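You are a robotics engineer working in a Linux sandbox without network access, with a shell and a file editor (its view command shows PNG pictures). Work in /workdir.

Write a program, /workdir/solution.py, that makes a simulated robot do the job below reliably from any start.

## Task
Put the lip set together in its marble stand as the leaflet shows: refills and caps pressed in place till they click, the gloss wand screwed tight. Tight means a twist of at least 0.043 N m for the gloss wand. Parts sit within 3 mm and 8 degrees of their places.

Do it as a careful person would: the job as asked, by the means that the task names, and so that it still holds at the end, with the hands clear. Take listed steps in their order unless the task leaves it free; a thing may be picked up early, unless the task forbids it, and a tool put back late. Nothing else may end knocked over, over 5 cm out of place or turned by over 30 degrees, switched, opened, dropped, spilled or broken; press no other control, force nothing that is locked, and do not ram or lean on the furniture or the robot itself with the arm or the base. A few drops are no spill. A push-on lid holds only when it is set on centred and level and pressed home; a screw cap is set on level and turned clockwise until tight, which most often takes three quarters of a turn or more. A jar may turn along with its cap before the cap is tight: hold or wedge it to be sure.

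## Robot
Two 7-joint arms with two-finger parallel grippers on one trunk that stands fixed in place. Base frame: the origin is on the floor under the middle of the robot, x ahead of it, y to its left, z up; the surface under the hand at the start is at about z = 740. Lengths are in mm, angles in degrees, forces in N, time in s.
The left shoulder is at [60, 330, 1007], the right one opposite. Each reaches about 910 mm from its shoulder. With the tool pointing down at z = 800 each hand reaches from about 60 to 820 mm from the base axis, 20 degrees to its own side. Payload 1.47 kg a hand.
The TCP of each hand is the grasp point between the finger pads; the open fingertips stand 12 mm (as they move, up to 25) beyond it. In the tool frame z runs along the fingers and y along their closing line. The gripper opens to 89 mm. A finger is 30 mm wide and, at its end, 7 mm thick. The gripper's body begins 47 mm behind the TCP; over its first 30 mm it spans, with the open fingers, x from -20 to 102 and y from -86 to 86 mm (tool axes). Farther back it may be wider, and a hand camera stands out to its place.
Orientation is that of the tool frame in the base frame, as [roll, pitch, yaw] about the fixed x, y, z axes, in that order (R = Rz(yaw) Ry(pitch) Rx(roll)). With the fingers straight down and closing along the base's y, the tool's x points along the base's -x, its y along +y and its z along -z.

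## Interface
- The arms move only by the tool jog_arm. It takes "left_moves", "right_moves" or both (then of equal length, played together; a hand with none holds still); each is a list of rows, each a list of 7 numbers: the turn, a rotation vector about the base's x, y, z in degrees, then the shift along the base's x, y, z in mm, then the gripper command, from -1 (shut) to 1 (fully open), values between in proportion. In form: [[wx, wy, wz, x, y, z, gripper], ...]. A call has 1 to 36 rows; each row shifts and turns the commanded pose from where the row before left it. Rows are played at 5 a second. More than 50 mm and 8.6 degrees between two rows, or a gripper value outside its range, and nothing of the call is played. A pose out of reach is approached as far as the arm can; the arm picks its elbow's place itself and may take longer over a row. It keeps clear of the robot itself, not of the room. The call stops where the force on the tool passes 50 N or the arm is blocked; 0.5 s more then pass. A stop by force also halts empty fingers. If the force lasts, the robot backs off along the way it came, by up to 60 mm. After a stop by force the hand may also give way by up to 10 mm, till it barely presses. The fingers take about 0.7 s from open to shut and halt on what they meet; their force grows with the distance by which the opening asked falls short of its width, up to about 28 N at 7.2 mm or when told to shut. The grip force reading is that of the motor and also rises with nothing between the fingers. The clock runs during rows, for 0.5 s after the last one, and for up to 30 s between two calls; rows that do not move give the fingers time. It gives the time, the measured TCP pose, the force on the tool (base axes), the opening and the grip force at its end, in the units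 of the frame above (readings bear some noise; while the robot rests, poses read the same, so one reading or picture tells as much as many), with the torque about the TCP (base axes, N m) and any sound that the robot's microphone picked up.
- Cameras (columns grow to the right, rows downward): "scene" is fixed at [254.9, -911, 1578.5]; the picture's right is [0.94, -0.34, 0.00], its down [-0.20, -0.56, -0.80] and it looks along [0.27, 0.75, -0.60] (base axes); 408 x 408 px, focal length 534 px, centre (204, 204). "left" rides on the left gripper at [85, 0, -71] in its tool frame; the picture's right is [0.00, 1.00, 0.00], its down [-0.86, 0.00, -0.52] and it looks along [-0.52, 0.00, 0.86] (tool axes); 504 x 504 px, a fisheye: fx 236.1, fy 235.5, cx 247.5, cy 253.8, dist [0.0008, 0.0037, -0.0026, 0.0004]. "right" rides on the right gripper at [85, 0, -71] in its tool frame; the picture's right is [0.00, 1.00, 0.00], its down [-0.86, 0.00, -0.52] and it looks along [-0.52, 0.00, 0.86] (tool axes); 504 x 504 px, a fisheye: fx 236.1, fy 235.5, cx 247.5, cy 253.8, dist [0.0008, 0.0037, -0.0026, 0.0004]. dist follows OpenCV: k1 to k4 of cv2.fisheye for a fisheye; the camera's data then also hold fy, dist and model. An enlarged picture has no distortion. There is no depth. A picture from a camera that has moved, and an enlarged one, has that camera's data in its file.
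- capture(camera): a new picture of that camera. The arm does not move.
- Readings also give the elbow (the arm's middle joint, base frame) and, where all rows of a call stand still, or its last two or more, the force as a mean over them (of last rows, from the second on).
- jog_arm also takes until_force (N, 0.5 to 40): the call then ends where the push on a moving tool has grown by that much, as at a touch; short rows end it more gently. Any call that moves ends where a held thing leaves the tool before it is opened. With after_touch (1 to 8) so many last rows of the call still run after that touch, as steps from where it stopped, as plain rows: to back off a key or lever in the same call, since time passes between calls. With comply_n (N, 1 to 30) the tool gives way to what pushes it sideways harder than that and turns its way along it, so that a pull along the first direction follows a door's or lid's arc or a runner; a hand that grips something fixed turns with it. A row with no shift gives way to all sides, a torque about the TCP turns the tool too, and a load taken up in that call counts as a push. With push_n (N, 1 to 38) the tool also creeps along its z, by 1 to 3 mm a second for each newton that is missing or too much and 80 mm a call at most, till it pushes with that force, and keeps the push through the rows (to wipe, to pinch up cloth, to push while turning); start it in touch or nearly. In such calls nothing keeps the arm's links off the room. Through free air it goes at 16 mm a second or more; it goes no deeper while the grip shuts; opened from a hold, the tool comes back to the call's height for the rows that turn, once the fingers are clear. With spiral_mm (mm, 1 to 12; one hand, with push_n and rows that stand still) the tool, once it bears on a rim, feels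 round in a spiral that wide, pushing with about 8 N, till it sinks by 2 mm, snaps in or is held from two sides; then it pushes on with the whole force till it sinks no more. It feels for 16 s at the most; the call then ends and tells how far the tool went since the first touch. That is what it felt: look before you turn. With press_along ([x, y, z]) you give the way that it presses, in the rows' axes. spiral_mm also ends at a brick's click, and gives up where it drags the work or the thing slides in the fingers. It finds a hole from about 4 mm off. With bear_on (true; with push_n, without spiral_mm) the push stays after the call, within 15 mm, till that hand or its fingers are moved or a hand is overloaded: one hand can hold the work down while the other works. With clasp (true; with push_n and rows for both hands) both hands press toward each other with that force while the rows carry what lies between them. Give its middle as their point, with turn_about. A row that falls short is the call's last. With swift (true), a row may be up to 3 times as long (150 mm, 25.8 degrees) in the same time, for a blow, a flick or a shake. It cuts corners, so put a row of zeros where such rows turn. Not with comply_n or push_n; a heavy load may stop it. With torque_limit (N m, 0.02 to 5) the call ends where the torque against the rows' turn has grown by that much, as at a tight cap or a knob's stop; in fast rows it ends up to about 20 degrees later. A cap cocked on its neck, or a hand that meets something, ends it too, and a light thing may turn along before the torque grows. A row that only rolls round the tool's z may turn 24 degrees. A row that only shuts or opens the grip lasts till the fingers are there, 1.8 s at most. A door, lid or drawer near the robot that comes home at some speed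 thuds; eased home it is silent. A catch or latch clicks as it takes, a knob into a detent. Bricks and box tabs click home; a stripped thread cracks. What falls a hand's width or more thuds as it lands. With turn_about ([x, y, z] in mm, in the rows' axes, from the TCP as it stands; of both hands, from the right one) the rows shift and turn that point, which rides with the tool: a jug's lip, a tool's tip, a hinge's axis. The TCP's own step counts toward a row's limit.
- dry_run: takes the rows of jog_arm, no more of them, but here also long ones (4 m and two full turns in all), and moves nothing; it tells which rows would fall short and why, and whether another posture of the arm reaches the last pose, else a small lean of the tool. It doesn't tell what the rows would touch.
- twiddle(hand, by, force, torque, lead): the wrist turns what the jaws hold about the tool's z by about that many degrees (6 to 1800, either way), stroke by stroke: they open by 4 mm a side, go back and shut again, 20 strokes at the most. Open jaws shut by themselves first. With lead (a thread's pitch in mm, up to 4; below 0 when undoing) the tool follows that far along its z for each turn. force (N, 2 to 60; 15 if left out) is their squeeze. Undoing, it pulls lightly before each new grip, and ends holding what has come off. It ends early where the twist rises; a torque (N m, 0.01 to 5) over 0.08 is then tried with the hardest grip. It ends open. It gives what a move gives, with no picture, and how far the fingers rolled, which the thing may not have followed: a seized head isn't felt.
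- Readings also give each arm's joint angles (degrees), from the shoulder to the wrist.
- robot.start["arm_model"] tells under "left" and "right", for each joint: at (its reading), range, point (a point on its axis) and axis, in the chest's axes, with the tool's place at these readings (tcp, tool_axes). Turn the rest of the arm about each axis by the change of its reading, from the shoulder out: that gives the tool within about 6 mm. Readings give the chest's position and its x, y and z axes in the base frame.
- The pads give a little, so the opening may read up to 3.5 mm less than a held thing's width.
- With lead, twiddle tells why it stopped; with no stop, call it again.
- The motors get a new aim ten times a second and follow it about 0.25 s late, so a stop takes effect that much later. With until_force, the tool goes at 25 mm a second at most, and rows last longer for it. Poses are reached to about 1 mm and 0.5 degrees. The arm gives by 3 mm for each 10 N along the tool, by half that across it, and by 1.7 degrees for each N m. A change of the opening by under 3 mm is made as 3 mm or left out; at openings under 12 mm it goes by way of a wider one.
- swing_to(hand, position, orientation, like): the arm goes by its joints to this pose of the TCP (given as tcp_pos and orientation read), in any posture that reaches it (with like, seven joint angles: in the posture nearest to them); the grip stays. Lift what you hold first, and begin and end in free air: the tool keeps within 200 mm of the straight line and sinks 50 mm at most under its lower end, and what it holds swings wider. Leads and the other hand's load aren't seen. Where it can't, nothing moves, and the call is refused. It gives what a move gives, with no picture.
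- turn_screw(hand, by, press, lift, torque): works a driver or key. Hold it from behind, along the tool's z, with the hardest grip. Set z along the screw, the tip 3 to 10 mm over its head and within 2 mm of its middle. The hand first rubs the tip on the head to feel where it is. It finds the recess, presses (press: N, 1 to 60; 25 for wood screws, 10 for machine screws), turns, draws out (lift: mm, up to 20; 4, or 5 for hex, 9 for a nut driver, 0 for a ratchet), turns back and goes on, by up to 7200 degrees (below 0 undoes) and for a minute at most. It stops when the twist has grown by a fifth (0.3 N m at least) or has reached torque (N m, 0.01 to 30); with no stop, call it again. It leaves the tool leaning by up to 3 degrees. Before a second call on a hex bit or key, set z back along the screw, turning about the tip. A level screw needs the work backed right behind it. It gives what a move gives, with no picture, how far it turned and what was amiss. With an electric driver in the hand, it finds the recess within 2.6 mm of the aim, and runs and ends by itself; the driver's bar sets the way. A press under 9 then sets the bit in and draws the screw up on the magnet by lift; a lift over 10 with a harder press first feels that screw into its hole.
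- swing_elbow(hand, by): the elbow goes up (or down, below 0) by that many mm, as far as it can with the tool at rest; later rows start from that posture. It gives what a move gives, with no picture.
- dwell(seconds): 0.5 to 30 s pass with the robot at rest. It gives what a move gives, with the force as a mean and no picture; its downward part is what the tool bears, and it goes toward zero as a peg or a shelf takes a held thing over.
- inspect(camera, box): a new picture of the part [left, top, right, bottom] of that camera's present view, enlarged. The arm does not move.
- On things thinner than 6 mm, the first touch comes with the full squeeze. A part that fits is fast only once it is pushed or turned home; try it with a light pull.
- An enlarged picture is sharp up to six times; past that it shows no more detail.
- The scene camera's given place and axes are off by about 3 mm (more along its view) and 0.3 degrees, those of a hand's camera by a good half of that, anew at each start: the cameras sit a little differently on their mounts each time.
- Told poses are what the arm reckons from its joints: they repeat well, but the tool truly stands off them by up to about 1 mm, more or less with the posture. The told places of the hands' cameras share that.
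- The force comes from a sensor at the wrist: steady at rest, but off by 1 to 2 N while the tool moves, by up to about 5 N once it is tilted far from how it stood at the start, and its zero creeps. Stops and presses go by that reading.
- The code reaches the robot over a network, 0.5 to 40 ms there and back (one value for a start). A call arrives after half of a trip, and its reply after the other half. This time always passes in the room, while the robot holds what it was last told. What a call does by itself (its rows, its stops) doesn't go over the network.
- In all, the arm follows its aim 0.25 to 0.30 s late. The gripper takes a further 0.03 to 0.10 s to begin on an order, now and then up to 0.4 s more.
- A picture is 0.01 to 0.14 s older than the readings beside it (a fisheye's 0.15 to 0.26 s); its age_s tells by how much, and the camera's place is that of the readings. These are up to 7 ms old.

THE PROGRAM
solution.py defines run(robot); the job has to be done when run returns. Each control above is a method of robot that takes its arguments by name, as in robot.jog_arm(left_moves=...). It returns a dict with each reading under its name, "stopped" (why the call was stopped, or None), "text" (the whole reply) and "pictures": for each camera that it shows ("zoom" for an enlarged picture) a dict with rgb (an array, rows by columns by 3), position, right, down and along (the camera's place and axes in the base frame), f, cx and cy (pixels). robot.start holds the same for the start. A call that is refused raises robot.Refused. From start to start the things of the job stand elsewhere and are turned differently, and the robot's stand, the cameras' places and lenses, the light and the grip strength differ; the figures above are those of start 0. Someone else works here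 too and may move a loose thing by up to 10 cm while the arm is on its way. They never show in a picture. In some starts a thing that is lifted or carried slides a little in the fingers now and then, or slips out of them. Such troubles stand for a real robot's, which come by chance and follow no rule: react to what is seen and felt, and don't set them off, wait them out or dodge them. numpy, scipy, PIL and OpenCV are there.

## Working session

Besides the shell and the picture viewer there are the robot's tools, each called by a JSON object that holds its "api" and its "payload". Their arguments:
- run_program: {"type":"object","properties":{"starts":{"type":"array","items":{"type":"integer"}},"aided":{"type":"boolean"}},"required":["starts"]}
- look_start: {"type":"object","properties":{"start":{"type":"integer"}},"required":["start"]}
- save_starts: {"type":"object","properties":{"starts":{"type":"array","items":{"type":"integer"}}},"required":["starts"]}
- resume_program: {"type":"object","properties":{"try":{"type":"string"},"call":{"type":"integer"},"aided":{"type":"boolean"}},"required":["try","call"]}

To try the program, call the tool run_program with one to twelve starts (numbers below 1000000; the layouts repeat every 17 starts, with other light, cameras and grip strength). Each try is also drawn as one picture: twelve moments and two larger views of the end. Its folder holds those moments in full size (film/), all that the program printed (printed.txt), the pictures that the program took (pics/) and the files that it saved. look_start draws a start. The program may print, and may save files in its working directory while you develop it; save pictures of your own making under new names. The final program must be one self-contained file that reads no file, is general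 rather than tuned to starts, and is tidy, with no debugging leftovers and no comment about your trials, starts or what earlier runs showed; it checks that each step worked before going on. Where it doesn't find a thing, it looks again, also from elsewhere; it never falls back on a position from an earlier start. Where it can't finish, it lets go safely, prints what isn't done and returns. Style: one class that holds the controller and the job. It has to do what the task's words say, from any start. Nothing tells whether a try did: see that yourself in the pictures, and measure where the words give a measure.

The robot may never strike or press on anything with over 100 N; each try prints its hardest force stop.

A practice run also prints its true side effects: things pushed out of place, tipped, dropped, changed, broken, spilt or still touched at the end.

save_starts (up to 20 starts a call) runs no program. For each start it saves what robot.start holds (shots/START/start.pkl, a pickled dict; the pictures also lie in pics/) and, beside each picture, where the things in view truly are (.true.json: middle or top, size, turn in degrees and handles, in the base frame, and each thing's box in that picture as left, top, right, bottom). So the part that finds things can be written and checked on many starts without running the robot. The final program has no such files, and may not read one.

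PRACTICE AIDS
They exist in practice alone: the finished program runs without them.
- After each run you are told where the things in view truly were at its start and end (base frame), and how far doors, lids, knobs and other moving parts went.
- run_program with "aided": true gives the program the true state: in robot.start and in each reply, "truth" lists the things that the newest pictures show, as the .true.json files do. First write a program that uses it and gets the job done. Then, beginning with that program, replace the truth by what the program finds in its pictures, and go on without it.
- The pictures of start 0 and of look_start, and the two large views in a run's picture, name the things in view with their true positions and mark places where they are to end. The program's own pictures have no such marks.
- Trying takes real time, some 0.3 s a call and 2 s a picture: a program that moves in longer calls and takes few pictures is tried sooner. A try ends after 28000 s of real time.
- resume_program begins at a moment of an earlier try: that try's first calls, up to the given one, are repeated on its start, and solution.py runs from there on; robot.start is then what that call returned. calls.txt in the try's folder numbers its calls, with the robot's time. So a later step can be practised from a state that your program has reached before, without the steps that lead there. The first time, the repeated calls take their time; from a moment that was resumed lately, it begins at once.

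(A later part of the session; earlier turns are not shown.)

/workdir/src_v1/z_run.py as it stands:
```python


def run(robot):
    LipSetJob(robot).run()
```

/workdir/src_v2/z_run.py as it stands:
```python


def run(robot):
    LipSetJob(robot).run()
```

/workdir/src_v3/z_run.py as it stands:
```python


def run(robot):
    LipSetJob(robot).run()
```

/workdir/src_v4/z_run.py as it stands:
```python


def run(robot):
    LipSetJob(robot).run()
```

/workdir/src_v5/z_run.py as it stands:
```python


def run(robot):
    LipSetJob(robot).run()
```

View /workdir/runs/043_start317/film.png

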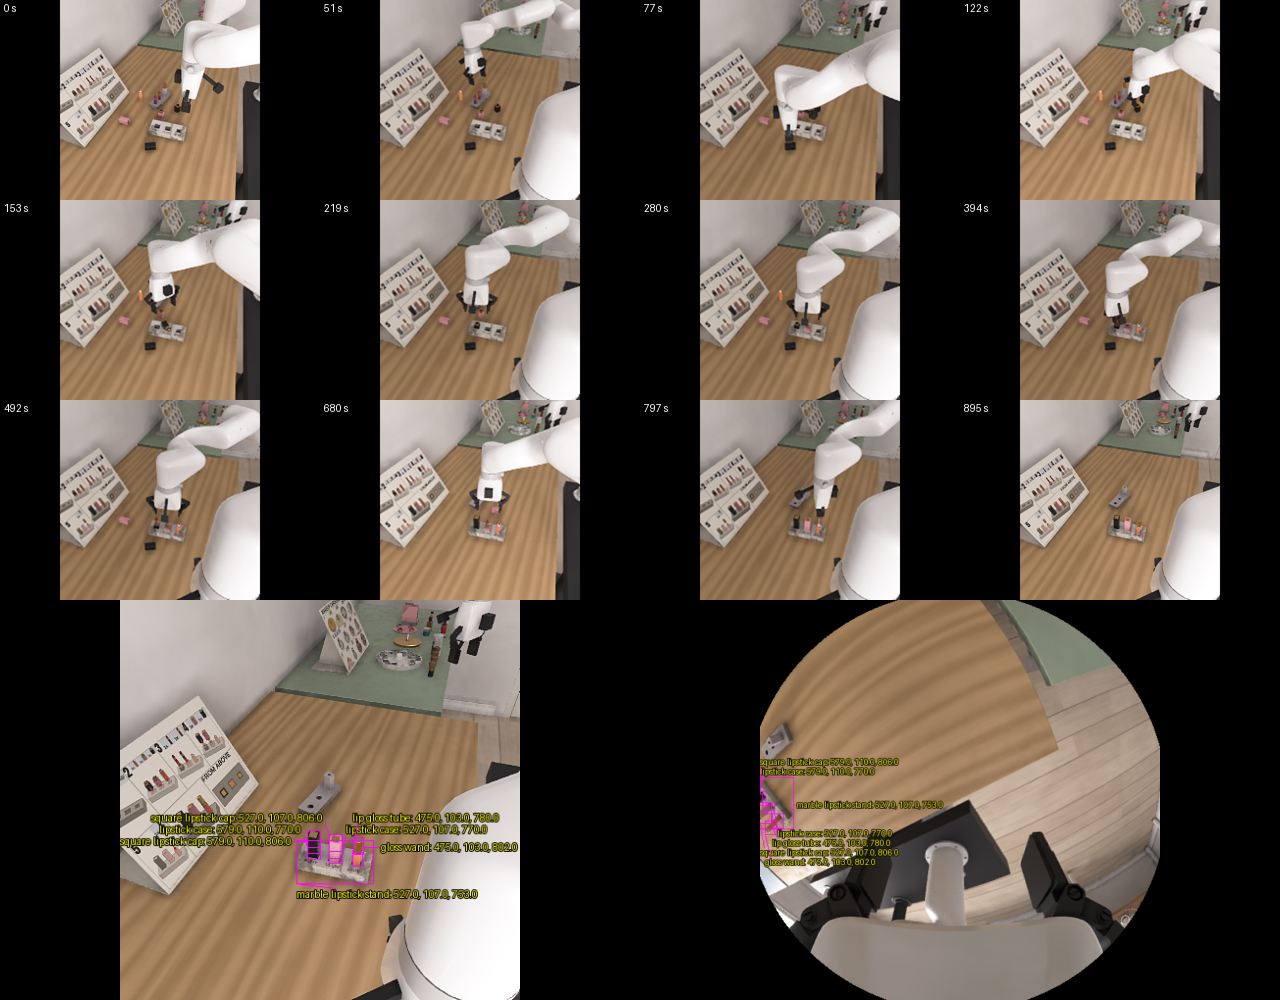

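```bash
cd /workdir && cp solution.py final_v5.py && cat src/x_undo.py; cat mkres.py; cat src/x_res.py; cat build.sh; sed -n 440,475p runs/043_start322/calls.txt | tr '\n' ';'; echo; sed -n 560,654p runs/043_start325/calls.txt | tr '\n' ';'
```

```text
def run(robot):
    j=LipSetJob.__new__(LipSetJob); j.robot=robot; j.state=robot.start; j.things={}
    h=min(HANDS,key=lambda n:j.state[n+'_tcp_pos'][2])
    j.aim={h:j.tool(h)}; j.grip={h:-1.0}
    np.set_printoptions(precision=2,suppress=True)
    shot=robot.capture(camera=h)
    axis=np.array(next(t['centre'] for t in shot['truth'] if 'wand' in t['name']),float)
    def about(a): return shift(*axis)@turn(z=a)@shift(*-axis)
    def twist():
        j.call('dwell',seconds=1); F=np.array(j.state[h+'_force']); T=np.array(j.state[h+'_wrist_torque'])
        return T[2]+np.cross((j.tool(h)[:3,3]-axis)/1000,F)[2]
    print('held %.3f'%twist()); j.set_opening(h,28); print('open %.3f'%twist())
    j.set_opening(h,0); print('shut %.3f'%twist()); s=j.tool(h)
    for k in range(14):
        j.follow(h,about(2.0)[None]@j.aim[h]); t=twist(); print('%.0f:%.3f'%(difference(s,j.tool(h))[0][2],t),end=' ')
    j.set_opening(h,28); print('open %.3f'%twist())
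# builds a dev solution.py that goes on from the state logged at a fit: mkres.py run_startN call [step names...]
import sys,glob,pickle,base64,zlib,subprocess,numpy as np
from off import *
run,call=sys.argv[1],int(sys.argv[2]); s=run.split('start')[1]
d=pickle.load(open(sorted(glob.glob(f'runs/{run}/fit_{call:04d}_*.pkl'))[0],'rb'))
st=pickle.load(open(f'shots/{s}/start.pkl','rb')); j=LipSetJob(Record(start=st))
cams={h:dict(mount=c.mount,wood=c.wood,lens=dict(vars(c.lens),rgb=np.zeros((504,1)))) for h,c in j.cameras.items()}
for f in sorted(glob.glob(f'runs/{run}/fit_*.pkl')):
    for v in pickle.load(open(f,'rb'))['views']:
        h=min(cams,key=lambda h:np.abs(cams[h]['wood']-v['wood']).sum()); cams[h]['mount']=inv(v['tool'])@v['pose']
blob=base64.b64encode(zlib.compress(pickle.dumps(dict(cams=cams,arms={h:vars(a) for h,a in j.arms.items()},snap=d['snap'],tabletop=d['tabletop'],steps=sys.argv[3:]))))
open('src/x_res.py','w').write(open('src/x_dev.py').read()+f'''
import base64,zlib
D=pickle.loads(zlib.decompress(base64.b64decode({blob!r})))
LipSetJob.load_arm=lambda j,h:Record(**D['arms'][h])
LipSetJob.load_camera=lambda j,h:Record(mount=D['cams'][h]['mount'],wood=D['cams'][h]['wood'],lens=Record(**D['cams'][h]['lens']))
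def assemble(j):
    j.tabletop=D['tabletop'].astype(np.float32); j.grip={{h:min(2*j.opening(h)/89-1,1) for h in HANDS}}
    for n,(P,par,h,f,s,e) in D['snap'].items():
        t=j.things[n]; t.pose,t.parent,t.hand,t.fast,t.sure,t.examined=P,par and j.things[par],h,f,s,e
        if h: j.grip[h]=-1
    for t in j.things.values():
        if t.hand and j.opening(t.hand)>t.how.width+4: j.grip[t.hand]=2*j.opening(t.hand)/89-1; j.working=t.hand; j.note(t,j.poses_at(j.seat(t))[0],j.taker(t))
    all(j.install(j.things[n]) for n in D['steps'] or [n for n in SEATS if not j.things[n].fast])
LipSetJob.assemble=assemble
_run=run
def run(robot):
    robot.start=robot.dwell(seconds=0.5); _run(robot)
''')
subprocess.run(['./build.sh','x_res.py'])


import time, pickle, traceback
from PIL import Image
np.set_printoptions(precision=1,suppress=True,linewidth=200)
LOG=open('log.txt','w'); DEPTH=[0]; SPY=[None]; FITS=[]
def log(*a): print('%5.0f %4d'%(SPY[0].t,SPY[0].n),'  '*DEPTH[0]+' '.join(str(x) for x in a),file=LOG,flush=True)
class Spy:
    def __init__(s,r): s.r=r; s.start=r.start; s.Refused=r.Refused; s.t=0; s.n=0; s.now=[]; s.known={}; s.last=r.start; s.pics=0; s.wait=0
    def __getattr__(s,k):
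        def f(**a):
            s.n+=1; t0=time.time()
            try: rep=getattr(s.r,k)(**a)
            except s.r.Refused as e: s.n-=1; log('REFUSED',k,str(e)[:150]); raise
            s.wait+=time.time()-t0
            if k in('capture','inspect'): s.now=rep.get('truth') or []; s.pics+=1
            elif k=='dry_run':
                bad=[(x,str(v)[:150]) for x,v in rep.items() if 'short' in x and v]
                if bad: log('DRY',bad)
            else:
                s.t=rep.get('t',s.t); s.last=rep
                h=s.h=a.get('hand') or ('left' if 'left_moves' in a else 'right' if 'right_moves' in a else getattr(s,'h','left'))
                opts={x:v for x,v in a.items() if x in('push_n','spiral_mm','torque_limit','comply_n')}
                extra={x:v for x,v in rep.items() if not x.startswith(('left','right','chest')) and x not in('t','text','truth','pictures','taken') and not x.startswith('stopped')}
                if k=='swing_elbow': log('elbow',rep[h+'_joint angles'],rep[h+'_elbow'],rep['text'][:0])
                if rep.get('stopped') or extra or opts or (k=='dwell' and a['seconds']==1): log('>',k,opts or '',rep[h+'_tcp_pos'],'F',rep[h+'_force'],'T',rep[h+'_wrist_torque'],'w',rep[h+'_width'],'g',rep[h+'_finger_force'],str(rep['stopped'] or '').split('): ')[-1][:60],extra or '')
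            return rep
        return f
def versus(j,th):
    if th.pose is None: return 'nowhere'
    P=j.where(th); c=middle(th,P); T=[t for t in SPY[0].now if th.kind in t['name'] and not(th.kind=='refill' and 'holder' in t['name'])]
    s='%s lean %.1f in %s'%(c,lean(P),th.hand or (th.parent and th.parent.name))
    if not T: return s
    t=min(T,key=lambda t:np.linalg.norm(t['centre']-c)); return s+' err %s tilt %s'%(c-t['centre'],t['tilt'])
def overlay(th,pose,views,name):
    ims=[]
    for v in views:
        im=v.rgb.copy(); p,_=visible_edges(th,pose,v)
        for u in project(v,apply(pose,p)): cv2.circle(im,tuple(int(np.clip(round(a*16),-9999,99999)) for a in u),11,(0,255,0),-1,cv2.LINE_AA,4)
        ims.append(im)
    Image.fromarray(np.hstack(ims)).save(name,quality=88)
_fit=fit
def fit(thing,views,*a):
    r=_fit(thing,views,*a); FITS.append((r,views)); return r
def wrap(name,quiet=False):
    f=getattr(LipSetJob,name)
    def g(j,*a,**k):
        th=next((x for x in a if isinstance(x,Record) and hasattr(x,'kind')),None); label=name+' '+(th.name if th else '')+' '+' '.join(x for x in a if isinstance(x,str))
        if not quiet: log(label,'{')
        if name in('refit','recognise'): FITS.clear(); before=j.where(th); snap={n:(t.pose,t.parent and t.parent.name,t.hand,t.fast,t.sure,t.examined) for n,t in j.things.items()}
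        had=th and th.hand; DEPTH[0]+=not quiet; t0=time.process_time()
        try: r=f(j,*a,**k)
        finally: DEPTH[0]-=not quiet
        out=r if isinstance(r,(bool,np.bool_)) or r is None else ''
        if name in('refit','recognise'):
            best,views=max(FITS,key=lambda x:x[0].quality); tag='%04d_%s'%(SPY[0].n,th.name.replace(' ','_'))
            overlay(th,best.pose,views,'fit_%s.jpg'%tag)
            pickle.dump(dict(op=name,name=th.name,snap=snap,state={k:v for k,v in j.state.items() if k.startswith(('left','right'))},tabletop=j.tabletop>0,truth=SPY[0].now,views=[{k:v for k,v in vars(v).items() if k in('pose','focal','centre','fisheye','tool','opening','number','wood')} for v in views]),open('fit_%s.pkl'%tag,'wb'))
            out='%s [%s] moved %s -> %s'%(r,' '.join('%.2f/%.2f/%.1f'%(x.support,x.colour,x.gold) for x,_ in FITS),middle(th,j.where(th))-middle(th,before),versus(j,th)); FITS.clear()
        if name.startswith('plan') and r: 
            T=j.where(th)@r.hold; out='%s cost %.0f pick tilt %.0f hold %s lean %.0f cpu %.1f'%(r.hand,r.cost,180-lean(T),r.hold[:3,3],180-lean(r.hold),time.process_time()-t0)
        if name=='insert' and th.hand: out='%s off goal (tool axes) %s base %s'%(r,((j.where(th)[:3,3]-a[1][:3,3])@j.tool(th.hand)[:3,:3]),j.where(th)[:3,3]-a[1][:3,3])
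        if name=='lookout': out='offset %s tilt %.0f cam %s cpu %.1f'%((r@th.pose)[:3,3]-a[1][:3,3],180-lean(r),'up' if r[2,0]>0 else 'down',time.process_time()-t0)
        if name=='unwind': out='%s %s %s'%(r,j.joints(a[0]),j.tool(a[0])[:3,3])
        if name=='guesses': out=[middle(th,p).round() for p in r]
        if name=='calibrate': c=j.cameras[a[0]]; out=c.mount[:3,3]
        if name in('travel','carry','go_and_face','settle','still_held') and r or name=='still_held' and not had: return r
        log('}' if not quiet else '',label,out); return r
    setattr(LipSetJob,name,g)
for n in 'install locate take deliver insert fasten plan_detour follow_up put_down screw_aslant unwind'.split(): wrap(n)
for n in 'calibrate guesses recognise refit plan plan_rescue travel carry go_and_face settle still_held let_go lookout'.split(): wrap(n,True)
_dev=LipSetJob.develop
def develop(j,hand,pic): view=_dev(j,hand,pic); view.number=SPY[0].n; view.wood=j.cameras[hand].wood; return view
LipSetJob.develop=develop
def run(robot):
    SPY[0]=Spy(robot); t0=time.time()
    try: LipSetJob(SPY[0]).run()
    except Exception: log(traceback.format_exc()); print(traceback.format_exc()[-300:])
    log('END real %.0f wait %.0f cpu %.0f pics %d'%(time.time()-t0,SPY[0].wait,time.process_time(),SPY[0].pics))

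import base64,zlib
D=pickle.loads(zlib.decompress(base64.b64decode(b'eJzt23t4TOeix/HJlVK0qqXaVFyicYv7LZW8KxKEREg0WgSZJBMTJpkxmchE0XHcEkaLjEsbhBZFT1tFbLula2TjoFQoUnVqR8oh5BF1ad3tmVnJPr8+O0nj7H/2Ps/v84eZWbNmedc36808eTOxeC7v0VPlMtPmb/VMVKem21z3dJpkk+ueV6o+I81ks76UlpFqyAqYmKg3agJSM3SmFLXRqM6yWZ+daNQk6tPSTcaMRJMt12b1cu1ps9ZLS1J2ybVFqObZQt0SbAtsMTb/CLcIzwjP+TbtM1avJFOWQeN8kXtyP1tOtvK8h9VtgC0qKmrYEwfXPxEqky0hJ9QS1W/lpQLTCOHVVj0wNP6avPuT3jNOLi2Rf/hR9e6R9bHS4snf3Xn8pELkhoQkfj95sJjc/a/unXYNEaqGwXfvDTovd27e8KfrY7vLo9uMmPS943WX3g2UHccR2S/2Szn+dbRdVasbwuYYhtUzU69Psmnraxs6T0vbqOqkPBwPmv7+RLQvVXcaLVxHK4mXlMOOVW4t0ZJyeJ0mTfkieBgnJfzj/zP8rluEm6Ne65yB9ia1D5iIiIiIiIiI/jUoP/Mb9OmaapYUlHWS1jmhlnjVipCkDsny+sXHvILjr4le5sKA75aWiGSn69OkcT6rpbtPKsS6zvsGeZ9RC9XJgi55W8aKY0cdLpolla9r5UNUrnyIi8rKh+waQ7dlUu2DrFz5qJeckq7VZGls2VavZH2iWlfNkN3nuQb8XE+nOanKgQ2pytqGd6ImzWSs7kyrXubavSRN+vADhy1618syMqxexpRJWteClNarpkx1WnuxpBY1cyveESu8S9Wn/CZck8dvCDkTtbxEvp3zatDqgFippOTZ9o8cIadflWdlTQ0TavPBNUnuY4RF08E2Nvw30esFf3tO85FycPP/+CDa8bpJ6/e3chxHHEpM9g94KcZel5DaltWvHrWuWhuyJ1R+QeKUW0uMK4TWzxngdS4JEREREREREf37c/2oH1DbatCSwq5dWrdPkac1zyzynXBNSKXdVw1ZXiJcqya/GCWzb8dX7jypEIZ+cyv2jlYLS8ix7h5XE5Xnzw62q553LWKIykUMUbmIIbtWi+4vlWofX+UiRu9sbZ+nW//RBj3twk+G1VNtVD6TpPVwfibGXW2qZvWonnKQfr/6x71fOCjGrpxnoP2dZp8PuTA9XHJtPz1OmhrUoPjjGz2l9wvv+Mcdj5XinHduJ1QuTulSUlNM6dUdPsJdCW9QRqmxV95WhhqvPLaMl6p/vr7yeF1y9c/b31IeS//4vLI6aNLrq1tq+9/rISgw/8HjJxVy+dI/7S2bOVxe5j3uhW97B8rvzOkauanfDOlhG9V/5Tq2v36zpO0Tx3VR73S4R2x4Szn0yIitM8vN0q5z2deH9w0UoXv7LevcraUc/eX4k479ZFfHF+t2PTi+UmZN9fU8lGFuruHl8i/x9RcXrL0uf2m8ZchfeVJUPZMefXR346N28aRNYYFm8zmR3b/pqjJrufy47cudC3ack/0OfDxxcsFVMTtGN2/O0dNiws01wUGvlstNmmadmKE7L4fOLD4x8PRmMbF7k4SvM87L7x0IidjRrlz093n+zOY+LUWCKuxenz6BIvjSK4vzQ1qKIdtcp62cjrdBn5JWw+VQdUKHp32T37JiuBS2SHf5wXqT5Jo/5velmrb7Hd35qNOU3tJ/F89OH2xIUbqezJXm3tD+nN0oWtrs8/jD//xsiuRa1X3OJo2J1AV/3sgsvd1/56FpW6cpx7lR83aP7cVfi8AZUsV3P6Y2v25WtutylcmkDXPOImPNs8c5V5qlDZQ2GBzTpG1re6t516J3v9ZImSXlYyXn5DEElQrX5t5vKrMqQ213Te2sf7Vpo7XUNmMmhuR3dc6Yh70+mVUaGSvfavHuyKttOooFF9omDBtpllQX54dFOrZf+/7bXc7l4J4N3gg0/jJYpB54vP2dZYPtY4JeXpUe0lG+1aVsUFjFYHFg11dTnTNGGcGSOs0Y7YL/w2QRy2d+MuFyr5/l6GmjEmJWlf19svy00vur07O/kRd6jg0e+D+75EftSzpaN1SIx41CIooOXpSnN7u42X30FfFcSd+cTNMc2fO6+efAJldEhVu7xp2nXxRn89e8s2XUfvm4R+tdI/delC+5ndavnHBFFOSti77hmCSt9/QJn9mlo+jv2eP2lzcGizVfKGfsOpP3ajuTvjkh8Zeei5L2mHJbeK412atmQ03bfStiO70Q3F/qlH8pyxAyze56Kwm1SZb8qRck/5GS+zMLWyW2M9ldsyTBJp2aqYrJ22aSJg+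/9d6oDW8px/mq5u2Or+DNbVFm6dDV0ceH5g9Wjt83t+p3DZ7paWqD6wOY9XQadbJOY3JMm3/qdw5676XHXrVslidO/ODeX8+ViY8mbi9de7hULCpqVZh6PUeadXRLzppfK+S1OZklwSc/lpdMujd9xLHV8odFxt3jhk74+8U0bmyGZ9vjpfLG2yvzMn8uE6N99h3a0W5BnS62qKic7ByTzeqVblKnJdV8Rnsd441pO1w+vPqieLfJqe0+068Ic/L9otP6MUI1P37WurFZ0qNVg358cfoVeXXTkJ2fOfbrU5C8YuE6k+iTG97SQzVVKp2WWuw1fpIoH1/vzY/aG+U9J8IulDom0V/KGs0qaFP38WY7xuut1euSNMbaB2z9tcPbS4znRYcZ+k6L/MrFy30zHvXoGifr521sV/8vs6W8Y4umWP3KZd/xcbdXOPZrOftunFk1SHjHjeu7sbuHNOXNSY18No4WO578tnjat6PEffeJmQ8dA15fsi3xYdunG3ADoybJ16hJTtHpah/0y8uTzjq/tQyJ/fODX5eFikvri15bOSpWqB58vfzPlw6Ku0Efftxzaai8okx84HxXehw3td2OPn6yyjJUmF7fJJtn5W55PCpW7mTNK1v9qp8IP+TXw/nhZ2m2xux9uHWdBm1tkKBTJ07xTVSna2xR2a4TaGjQZaTW6Qw2R759ZfquTwd4uo5YIpTH10SKz5EVpoWZkrJ93Z6q7ZX7yT3sPjd7NjNWjvCG/PuRbRvguvHPrmv2HOeoPTP/8LKuepll6/JtF+bOH/D7w4VLFvMLzS1hkQOq9vv9892CahqGctuzTsPVHqmch56mjARN7ePVBTYsd32avXP7B/pzfYV+XdSEnu4jRLcu50ad6jhM+uVq5tbPivvKo8qTjzkvkHvlY+KbNu7qyPnjN0v27ZGbvvWDptx9hOxrsjaY695VfNHfqnLuZ/H8dIjvT6/VbbyFlVfFM1UXiuEPIvu7nb+5IVYEynOS2xWWiLWrDv3p0MBr4kzyvdVuhRZJlbUz7rZqvCgq2n1lv2P7zJDLRa8XlsiNs4NNJ89kSldaRJXed76R5gzot9QrQagsw090fNJBuG99fvKoOU81FbVnax2pWZO36TdHjlfaNLPteyVBjj15dc3QPXHy6f777xadHmp/6D9n9sHXEkRu7pSOjhGJ4Kv+nwecHSZUP0RO9i3dL7w85E2f7owTer83Dmy/N0xesqdJU+c3DdWIpfPtfXyfLm99Q0paXeouPNas4F6M7BNb/9bUTtfEzpDWH124XCK/dOeNHpHL5kmqG9/1ul3RSZzqajhSerlEmPLiTxkd+83atKniRMwQe8c7exY5LynVwcj6UdmRQrViSrei+0Nl09jwuG8WPN03umcqh5z+B5dx8I6NK5w/jMbf8vrEJzxFLis+1e/w2TChOlQWsOuLYmFusfOOPjxF1P8075ZzP7vXvu6dzY7L+Eb09oft94gjzwZkLfo+TNaeGxZb76uuYufcM3Ocl7FK8rMk3W71VJ0zrPVN6gTHW7reUM1fVsxwG97YTXlXT+iOf44yo7o/Rxl4aIlb7f83EREREREREREREREREREREREREf27cvv/hjUQayDWQKyBWAOxBmINxBqINRBrINZArIFYA7EGYg3EGog1EGsg1kCsgVgDsQZiDcQaiDUQayDWQKyBWAOxBmINxBqINRBrINZArIFYA7EGYg3EGog1EGsg1kCsgVgDsQZiDcQaiDUQayDWQKyBWAOxBmINxBqINRBrINZArIFYA7EGYg3EGog1EGsg1kCsgVgDsQZiDcQaiDUQayDWQKyBWAOxBmINxBqINRBrINZArIFYA7EGYg3EGog1EGsg1kCsgVgDsQZiDcQaiDUQayDWQKyBWAOxBmINxBqINRBrINZArIFYA7EGYg3EGog1EGsg1kCsgVgDsQZiDcQaiDUQayDWQKyBWAOxBmINxBqINRBrINZArIFYA7EGYg3EGog1EGsg1kCsgVgDsQZiDcQaiDUQayDWQKyBWAOxBmINxBqINRBrINZArIFYA7EGYg3EGog1EGsg1kCsgVgDsQZiDcQaiDUQayDWQKyBWAOxBmINxBqINRBrINZArIFYA7EGYg3EGog1EGsg1kCsgVgDsQZiDcQaiDUQayDWQKyBWAOxBmINxBqINRBrINZArIFYA7EGYg3EGog1EGsg1kCsgVgDsQZiDcQaiDUQayDWQKyBWAOxBmINxBqINRBrINZArIFYA7EGYg3EGog1EGsg1kCsgVgDsQZiDcQaiDUQayDWQKyBWAOxBmINxBqINRBrINZArIFYA7EGYg3EGog1EGsg1kCsgVgDsQZiDcQaiDUQayDWQKyBWAOxBmINxBqINRBrINZArIF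YA7EGYg3EGog1EGsg1kCsgVgDsQZiDcQaiDUQayDWQKyBWAOxBmINxBqINRBrINZArIFYA7EGYg3EGog1EGsg1kCsgVgDsQZiDcQaiDUQayDWQKyBWAOxBmINxBqINRBrINZArIFYA7EGYg3EGog1EGsg1kCsgVgDsQZiDcQaiDXQP1WDiOgPLW9VecdmsiVYvdJNGkO6bbzN2tCgy0j1NWqSU3Q6mzoj4G+jFWrQ')))
LipSetJob.load_arm=lambda j,h:Record(**D['arms'][h])
LipSetJob.load_camera=lambda j,h:Record(mount=D['cams'][h]['mount'],wood=D['cams'][h]['wood'],lens=Record(**D['cams'][h]['lens']))
def assemble(j):
    j.tabletop=D['tabletop'].astype(np.float32); j.grip={h:min(2*j.opening(h)/89-1,1) for h in HANDS}
    for n,(P,par,h,f,s,e) in D['snap'].items():
        t=j.things[n]; t.pose,t.parent,t.hand,t.fast,t.sure,t.examined=P,par and j.things[par],h,f,s,e
        if h: j.grip[h]=-1
    for t in j.things.values():
        if t.hand and j.opening(t.hand)>t.how.width+4: j.grip[t.hand]=2*j.opening(t.hand)/89-1; j.working=t.hand; j.note(t,j.poses_at(j.seat(t))[0],j.taker(t))
    all(j.install(j.things[n]) for n in D['steps'] or [n for n in SEATS if not j.things[n].fast])
LipSetJob.assemble=assemble
_run=run
def run(robot):
    robot.start=robot.dwell(seconds=0.5); _run(robot)
#!/bin/bash
cd /workdir/src; python - "${1:-x_dev.py}" <<'P'
import sys
def rd(n): return open(n+'.py').read().strip('\n')
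top='\n\n\n'.join(rd(n) for n in 'a_head a2_things a3_fit a4_holds'.split())
cls='\n\n'.join(rd(n) for n in 'b_init c_motion d_camera e_see f_plan g_job'.split())
open('../solution.py','w').write(top+'\n\n\n'+cls+'\n\n\n'+rd(sys.argv[1][:-3])+'\n')
P
python -m py_compile ../solution.py
440 644.2 s jog_arm;441 644.2 s dry_run;442 648.3 s jog_arm;443 649.4 s dwell;444 649.4 s inspect;445 650.6 s dwell;446 650.6 s inspect;447 651.9 s jog_arm;448 653.6 s jog_arm;449 654.3 s jog_arm;450 655.1 s jog_arm;451 655.8 s jog_arm;452 663.4 s jog_arm;453 698.7 s twiddle;454 699.6 s jog_arm;455 701.0 s jog_arm;456 702.1 s jog_arm;457 704.0 s swing_to;458 705.1 s jog_arm;459 706.1 s dwell;460 706.2 s inspect;461 707.3 s dwell;462 707.3 s inspect;463 711.8 s swing_to;464 712.9 s dwell;465 712.9 s inspect;466 714.1 s dwell;467 714.1 s inspect;468 718.8 s swing_to;469 721.7 s swing_to;470 722.7 s dwell;471 722.7 s inspect;472 723.9 s dwell;473 723.9 s inspect;474 725.8 s jog_arm;475 728.8 s swing_to;
560 822.0 s inspect;561 823.0 s jog_arm;562 823.8 s jog_arm;563 824.5 s jog_arm;564 827.1 s jog_arm;565 828.0 s jog_arm;566 830.5 s jog_arm;567 831.3 s jog_arm;568 831.3 s dry_run;569 834.5 s jog_arm;570 835.5 s dwell;571 835.5 s inspect;572 836.7 s dwell;573 836.8 s inspect;574 837.8 s jog_arm;575 839.5 s jog_arm;576 840.3 s jog_arm;577 841.0 s jog_arm;578 841.8 s jog_arm;579 849.5 s jog_arm;580 850.8 s jog_arm;581 854.6 s jog_arm;582 855.5 s jog_arm;583 858.5 s jog_arm;584 859.5 s jog_arm;585 866.0 s jog_arm;586 867.0 s jog_arm;587 869.9 s jog_arm;588 870.9 s jog_arm;589 878.0 s jog_arm;590 879.0 s jog_arm;591 881.9 s jog_arm;592 882.9 s jog_arm;593 890.0 s jog_arm;594 891.0 s jog_arm;595 894.0 s jog_arm;596 894.9 s jog_arm;597 903.2 s jog_arm;598 904.2 s jog_arm;599 907.2 s jog_arm;600 908.1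 s jog_arm;601 916.1 s jog_arm;602 917.0 s jog_arm;603 920.0 s jog_arm;604 921.3 s jog_arm;605 925.5 s jog_arm;606 926.4 s jog_arm;607 927.9 s jog_arm;608 928.9 s jog_arm;609 935.2 s jog_arm;610 936.1 s jog_arm;611 937.3 s jog_arm;612 938.2 s jog_arm;613 939.4 s jog_arm;614 940.3 s jog_arm;615 941.1 s jog_arm;616 942.0 s jog_arm;617 943.1 s jog_arm;618 944.1 s jog_arm;619 945.1 s jog_arm;620 946.4 s jog_arm;621 947.6 s jog_arm;622 950.0 s swing_to;623 950.8 s jog_arm;624 952.0 s jog_arm;625 953.0 s dwell;626 953.0 s inspect;627 954.2 s dwell;628 954.2 s inspect;629 958.4 s swing_to;630 959.4 s dwell;631 959.4 s inspect;632 960.6 s dwell;633 960.6 s inspect;634 963.4 s swing_to;635 964.4 s dwell;636 964.5 s inspect;637 965.6 s dwell;638 965.6 s inspect;639 971.4 s swing_to;640 972.5 s dwell;641 972.5 s inspect;642 973.7 s dwell;643 973.7 s inspect;644 979.7 s swing_to;645 980.8 s dwell;646 980.8 s inspect;647 982.0 s dwell;648 982.0 s inspect;649 984.5 s swing_to;650 985.5 s dwell;651 985.5 s inspect;652 986.7 s dwell;653 986.7 s inspect;654 991.1 s swing_to;
```

```bash
cd /workdir && ./build.sh x_undo.py && echo ok
```

```text
ok
```

{"api": "resume_program", "payload": {"try": "043_start325", "call": 620, "aided": true}}

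```text
start 325: the program ran to its end; ended at 987 s after 36 calls; force stops 0; side effects: none; picture: runs/044_start325/film.png
truly, at the start (base frame, mm): marble lipstick stand middle [736.0, -222.0, 753.0], turned -83.0 degrees; lipstick case middle [502.0, -103.0, 762.0], turned -104.0 degrees; lipstick case middle [576.0, 63.0, 762.0], turned 14.0 degrees; lip gloss tube middle [562.0, 137.0, 772.0], turned 63.0 degrees; lipstick refill middle [518.0, -259.0, 778.0], turned -54.0 degrees; square lipstick cap middle [701.0, -37.0, 752.0], turned 177.0 degrees; lipstick refill middle [492.0, -224.0, 778.0], turned -54.0 degrees; square lipstick cap middle [568.0, -61.0, 752.0], turned -145.0 degrees; gloss wand middle [551.0, -305.0, 799.0], turned -54.0 degrees; refill holder middle [523.0, -266.0, 771.0], turned -54.0 degrees
truly, at the end (base frame, mm): marble lipstick stand middle [737.0, -222.0, 753.0], turned -83.0 degrees; lipstick case middle [731.0, -170.0, 770.0], turned -173.0 degrees; lipstick case middle [737.0, -222.0, 770.0], turned 7.0 degrees; lip gloss tube middle [743.0, -274.0, 780.0], turned 5.0 degrees; lipstick refill middle [731.0, -170.0, 790.0], turned -38.0 degrees; square lipstick cap middle [731.0, -170.0, 806.0], turned -173.0 degrees; lipstick refill middle [737.0, -222.0, 790.0], turned 7.0 degrees; square lipstick cap middle [737.0, -222.0, 806.0], turned -173.0 degrees; gloss wand middle [743.0, -274.0, 802.0], turned 95.0 degrees; refill holder middle [523.0, -266.0, 771.0], turned -54.0 degrees; lip set leaflet middle [937.0, 37.0, 873.0], turned -89.0 degrees
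held 0.001
open 0.001
shut 0.001
2:0.001 4:-0.010 6:0.001 8:-0.010 10:0.001 12:0.002 14:-0.010 16:-0.010 18:-0.009 20:-0.009 22:0.001 24:0.000 26:-0.011 28:0.011 open 0.001
```

{"api": "resume_program", "payload": {"try": "043_start317", "call": 558, "aided": true}}

```text
start 317: the program ran to its end; ended at 889 s after 36 calls; force stops 0; side effects: none; picture: runs/045_start317/film.png
truly, at the start (base frame, mm): marble lipstick stand middle [526.0, 103.0, 753.0], turned -177.0 degrees; lipstick case middle [518.0, -51.0, 762.0], turned -36.0 degrees; lipstick case middle [589.0, 14.0, 762.0], turned 80.0 degrees; lip gloss tube middle [742.0, -77.0, 772.0], turned -163.0 degrees; lipstick refill middle [636.0, -98.0, 778.0], turned -103.0 degrees; square lipstick cap middle [573.0, 216.0, 752.0], turned -157.0 degrees; lipstick refill middle [646.0, -55.0, 778.0], turned -103.0 degrees; square lipstick cap middle [750.0, 113.0, 752.0], turned 177.0 degrees; gloss wand middle [623.0, -152.0, 799.0], turned -103.0 degrees; refill holder middle [634.0, -106.0, 771.0], turned -103.0 degrees
truly, at the end (base frame, mm): marble lipstick stand middle [527.0, 106.0, 753.0], turned -176.0 degrees; lipstick case middle [579.0, 110.0, 770.0], turned -86.0 degrees; lipstick case middle [527.0, 106.0, 770.0], turned 94.0 degrees; lip gloss tube middle [475.0, 102.0, 780.0], turned -176.0 degrees; lipstick refill middle [579.0, 110.0, 790.0], turned -101.0 degrees; square lipstick cap middle [579.0, 110.0, 806.0], turned 94.0 degrees; square lipstick cap middle [527.0, 106.0, 806.0], turned -175.0 degrees; gloss wand middle [475.0, 102.0, 802.0], turned 107.0 degrees; refill holder middle [634.0, -105.0, 771.0], turned -103.0 degrees
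held -0.000
open -0.000
shut 0.010
2:-0.000 4:-0.071 6:-0.061 8:-0.051 10:-0.051 12:-0.044 14:-0.052 16:-0.040 18:-0.032 20:-0.033 22:-0.032 24:-0.033 26:-0.024 28:-0.002 open -0.001
```

{"api": "resume_program", "payload": {"try": "043_start321", "call": 593, "aided": true}}

```text
start 321: the program ran to its end; ended at 907 s after 36 calls; force stops 0; side effects: none; picture: runs/046_start321/film.png
truly, at the start (base frame, mm): marble lipstick stand middle [406.0, 271.0, 753.0], turned -50.0 degrees; lipstick case middle [749.0, 197.0, 762.0], turned -48.0 degrees; lipstick case middle [681.0, 167.0, 762.0], turned -68.0 degrees; lip gloss tube middle [744.0, -94.0, 772.0], turned -73.0 degrees; lipstick refill middle [564.0, 9.0, 778.0], turned -62.0 degrees; square lipstick cap middle [557.0, 368.0, 752.0], turned 148.0 degrees; lipstick refill middle [544.0, 47.0, 778.0], turned -62.0 degrees; square lipstick cap middle [678.0, -27.0, 752.0], turned -58.0 degrees; gloss wand middle [591.0, -41.0, 799.0], turned -62.0 degrees; refill holder middle [568.0, 1.0, 771.0], turned -62.0 degrees
truly, at the end (base frame, mm): marble lipstick stand middle [406.0, 272.0, 753.0], turned -50.0 degrees; lipstick case middle [373.0, 311.0, 770.0], turned 40.0 degrees; lipstick case middle [406.0, 272.0, 770.0], turned -50.0 degrees; lip gloss tube middle [439.0, 232.0, 780.0], turned -48.0 degrees; square lipstick cap middle [373.0, 311.0, 806.0], turned 130.0 degrees; square lipstick cap middle [406.0, 272.0, 806.0], turned 40.0 degrees; gloss wand middle [439.0, 232.0, 802.0], turned -138.0 degrees; refill holder middle [568.0, 1.0, 771.0], turned -62.0 degrees
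held 0.030
open 0.030
shut 0.030
2:-0.010 4:-0.060 6:-0.050 8:-0.060 10:-0.030 12:-0.030 14:-0.030 16:-0.030 18:-0.020 20:-0.010 22:-0.010 24:-0.010 26:0.020 28:0.020 open 0.010
```

{"api": "resume_program", "payload": {"try": "043_start325", "call": 616, "aided": true}}

```text
start 325: the program ran to its end; ended at 983 s after 36 calls; force stops 0; side effects: none; picture: runs/047_start325/film.png
truly, at the start (base frame, mm): marble lipstick stand middle [736.0, -222.0, 753.0], turned -83.0 degrees; lipstick case middle [502.0, -103.0, 762.0], turned -104.0 degrees; lipstick case middle [576.0, 63.0, 762.0], turned 14.0 degrees; lip gloss tube middle [562.0, 137.0, 772.0], turned 63.0 degrees; lipstick refill middle [518.0, -259.0, 778.0], turned -54.0 degrees; square lipstick cap middle [701.0, -37.0, 752.0], turned 177.0 degrees; lipstick refill middle [492.0, -224.0, 778.0], turned -54.0 degrees; square lipstick cap middle [568.0, -61.0, 752.0], turned -145.0 degrees; gloss wand middle [551.0, -305.0, 799.0], turned -54.0 degrees; refill holder middle [523.0, -266.0, 771.0], turned -54.0 degrees
truly, at the end (base frame, mm): marble lipstick stand middle [737.0, -222.0, 753.0], turned -83.0 degrees; lipstick case middle [731.0, -170.0, 770.0], turned -173.0 degrees; lipstick case middle [737.0, -222.0, 770.0], turned 7.0 degrees; lip gloss tube middle [743.0, -274.0, 780.0], turned 9.0 degrees; lipstick refill middle [731.0, -170.0, 790.0], turned -38.0 degrees; square lipstick cap middle [731.0, -170.0, 806.0], turned -173.0 degrees; lipstick refill middle [737.0, -222.0, 790.0], turned 7.0 degrees; square lipstick cap middle [737.0, -222.0, 806.0], turned -173.0 degrees; gloss wand middle [743.0, -274.0, 802.0], turned 123.0 degrees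; refill holder middle [523.0, -266.0, 771.0], turned -54.0 degrees; lip set leaflet middle [937.0, 37.0, 873.0], turned -89.0 degrees
held -0.009
open -0.010
shut -0.010
2:-0.009 4:-0.051 6:-0.061 8:-0.071 10:-0.081 12:-0.061 14:-0.082 16:-0.070 18:-0.072 20:-0.044 22:-0.051 24:-0.043 26:-0.033 28:-0.030 open -0.010
```

```bash
cd /workdir && for s in 042_start315 043_start316 043_start318 043_start323; do echo $s; tail -62 runs/$s/calls.txt | head -32 | awk '{printf "%s:%.1f%s ", $1, $2-p, substr($4,1,1); p=$2}'; echo; done
```

```text
042_start315
497:761.1j 498:2.9j 499:0.9j 500:7.5j 501:1.0j 502:2.7j 503:0.9j 504:6.3j 505:1.3j 506:2.3j 507:1.0j 508:6.2j 509:0.9j 510:1.0j 511:0.9j 512:3.2j 513:0.9j 514:0.8j 515:0.9j 516:1.1j 517:0.9j 518:0.9j 519:1.4j 520:1.1j 521:2.3s 522:3.1s 523:1.0d 524:0.0i 525:1.2d 526:0.0i 527:3.5s 528:3.3s 
043_start316
541:842.2j 542:1.0j 543:2.6j 544:0.9j 545:6.2j 546:1.0j 547:2.6j 548:1.0j 549:6.7j 550:0.9j 551:2.7j 552:1.0j 553:4.5j 554:1.0j 555:1.8j 556:0.9j 557:4.8j 558:1.0j 559:1.0j 560:0.9j 561:2.9j 562:1.0j 563:0.8j 564:1.0j 565:1.1j 566:0.9j 567:1.0j 568:1.4j 569:1.2j 570:3.1s 571:0.8j 572:1.2j 
043_start318
631:927.7j 632:1.0j 633:7.1j 634:0.9j 635:3.1j 636:1.0j 637:7.8j 638:0.9j 639:2.0j 640:0.9j 641:7.7j 642:7.8j 643:4.3j 644:0.9j 645:2.9j 646:1.0j 647:1.2j 648:1.0j 649:0.7j 650:1.0j 651:1.1j 652:0.9j 653:0.9j 654:1.4j 655:1.1j 656:1.3s 657:0.8j 658:1.1j 659:1.0d 660:0.0i 661:1.2d 662:0.0i 
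043_start323
529:787.6j 530:2.2j 531:0.9j 532:6.0j 533:0.9j 534:2.2j 535:0.9j 536:4.8j 537:0.9j 538:2.2j 539:0.9j 540:3.5j 541:1.0j 542:1.5j 543:1.0j 544:4.8j 545:1.0j 546:0.9j 547:1.2j 548:1.0j 549:0.9j 550:0.7j 551:1.0j 552:1.0j 553:0.9j 554:1.0j 555:1.3j 556:1.3j 557:2.1s 558:3.4s 559:1.0d 560:0.0i 
```

```bash
cd /workdir && ls runs | tail -4 && tail -5 solution.py | cut -c1-120 && cmp final_v5.py runs/043_start325/solution.py && echo "final_v5 = tried version"
```

```text
044_start325
045_start317
046_start321
047_start325
    print('held %.3f'%twist()); j.set_opening(h,28); print('open %.3f'%twist())
    j.set_opening(h,0); print('shut %.3f'%twist()); s=j.tool(h)
    for k in range(14):
        j.follow(h,about(2.0)[None]@j.aim[h]); t=twist(); print('%.0f:%.3f'%(difference(s,j.tool(h))[0][2],t),end=' ')
    j.set_opening(h,28); print('open %.3f'%twist())
final_v5 = tried version
```

{"api": "resume_program", "payload": {"try": "043_start316", "call": 566, "aided": true}}

```text
start 316: the program ran to its end; ended at 933 s after 36 calls; force stops 0; side effects: none; picture: runs/048_start316/film.png
truly, at the start (base frame, mm): marble lipstick stand middle [776.0, 270.0, 753.0], turned 55.0 degrees; lipstick case middle [867.0, 394.0, 762.0], turned -126.0 degrees; lipstick case middle [588.0, 167.0, 762.0], turned -30.0 degrees; lip gloss tube middle [507.0, 184.0, 772.0], turned -116.0 degrees; lipstick refill middle [694.0, -84.0, 778.0], turned -94.0 degrees; square lipstick cap middle [597.0, 336.0, 752.0], turned -28.0 degrees; lipstick refill middle [697.0, -40.0, 778.0], turned -94.0 degrees; square lipstick cap middle [771.0, 56.0, 752.0], turned -99.0 degrees; gloss wand middle [690.0, -140.0, 799.0], turned -94.0 degrees; refill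 holder middle [694.0, -92.0, 771.0], turned -94.0 degrees
truly, at the end (base frame, mm): marble lipstick stand middle [776.0, 270.0, 753.0], turned 55.0 degrees; lipstick case middle [747.0, 228.0, 770.0], turned -125.0 degrees; lipstick case middle [777.0, 270.0, 770.0], turned -35.0 degrees; lip gloss tube middle [806.0, 313.0, 780.0], turned -123.0 degrees; square lipstick cap middle [747.0, 228.0, 806.0], turned -125.0 degrees; square lipstick cap middle [777.0, 270.0, 806.0], turned 145.0 degrees; gloss wand middle [806.0, 313.0, 802.0], turned 156.0 degrees; lip set leaflet middle [992.0, 47.0, 873.0], turned -85.0 degrees; refill holder middle [694.0, -92.0, 771.0], turned -94.0 degrees
held -0.019
open -0.019
shut -0.008
2:-0.019 4:-0.029 6:-0.098 8:-0.109 10:-0.120 12:-0.089 14:-0.079 16:-0.069 18:-0.080 20:-0.080 22:-0.059 24:-0.070 26:-0.060 28:-0.051 open -0.031
```

{"api": "resume_program", "payload": {"try": "043_start318", "call": 652, "aided": true}}

```text
start 318: the program ran to its end; ended at 1023 s after 36 calls; force stops 0; side effects: none; picture: runs/049_start318/film.png
truly, at the start (base frame, mm): marble lipstick stand middle [645.0, -66.0, 753.0], turned 10.0 degrees; lipstick case middle [427.0, 258.0, 762.0], turned 111.0 degrees; lipstick case middle [723.0, 300.0, 762.0], turned -81.0 degrees; lip gloss tube middle [594.0, 47.0, 772.0], turned -30.0 degrees; lipstick refill middle [642.0, -249.0, 778.0], turned -60.0 degrees; square lipstick cap middle [520.0, 151.0, 752.0], turned -46.0 degrees; lipstick refill middle [620.0, -211.0, 778.0], turned -60.0 degrees; square lipstick cap middle [719.0, 95.0, 752.0], turned 175.0 degrees; gloss wand middle [670.0, -298.0, 799.0], turned -60.0 degrees; refill holder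 middle [646.0, -256.0, 771.0], turned -60.0 degrees
truly, at the end (base frame, mm): marble lipstick stand middle [645.0, -66.0, 753.0], turned 10.0 degrees; lipstick case middle [595.0, -75.0, 770.0], turned 100.0 degrees; lipstick case middle [646.0, -66.0, 770.0], turned -80.0 degrees; lip gloss tube middle [696.0, -57.0, 780.0], turned -77.0 degrees; lipstick refill middle [595.0, -75.0, 790.0], turned -35.0 degrees; square lipstick cap middle [595.0, -75.0, 806.0], turned -79.0 degrees; lipstick refill middle [646.0, -66.0, 790.0], turned -50.0 degrees; square lipstick cap middle [646.0, -66.0, 806.0], turned -169.0 degrees; gloss wand middle [696.0, -57.0, 802.0], turned 157.0 degrees; lip set leaflet middle [876.0, 31.0, 873.0], turned -95.0 degrees; refill holder middle [646.0, -256.0, 771.0], turned -60.0 degrees
held -0.011
open -0.021
shut -0.010
2:-0.043 4:-0.021 6:-0.102 8:-0.081 10:-0.111 12:-0.114 14:-0.084 16:-0.093 18:-0.094 20:-0.083 22:-0.062 24:-0.073 26:-0.052 28:-0.034 open -0.021
```

```bash
cd /workdir && ./build.sh z_run.py && cmp solution.py final_v5.py && echo same; for d in runs/042_* runs/043_*; do echo -n "${d#runs/}: captures at $(grep capture $d/calls.txt | awk '{printf "%d ", $2}'); "; echo; done
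```

```text
same
042_start306: captures at 11 14 20 23 ; 
042_start307: captures at 13 16 22 25 642 648 ; 
042_start308: captures at 12 16 22 26 ; 
042_start309: captures at 11 14 20 23 ; 
042_start310: captures at 11 14 20 23 ; 
042_start311: captures at 11 15 21 24 157 160 ; 
042_start312: captures at 11 14 20 24 ; 
042_start313: captures at 12 16 22 25 499 505 ; 
042_start314: captures at 11 15 21 24 165 171 211 215 222 225 267 270 276 279 ; 
042_start315: captures at 12 16 22 25 156 159 ; 
043_start316: captures at 11 15 21 24 604 611 ; 
043_start317: captures at 11 14 20 23 ; 
043_start318: captures at 11 14 20 23 619 621 ; 
043_start319: captures at 12 16 23 26 ; 
043_start320: captures at 12 16 22 26 ; 
043_start321: captures at 12 15 20 24 ; 
043_start322: captures at 11 14 20 23 ; 
043_start323: captures at 11 14 20 23 508 511 ; 
043_start324: captures at 11 14 20 23 ; 
043_start325: captures at 12 16 23 26 709 711 ; 
```

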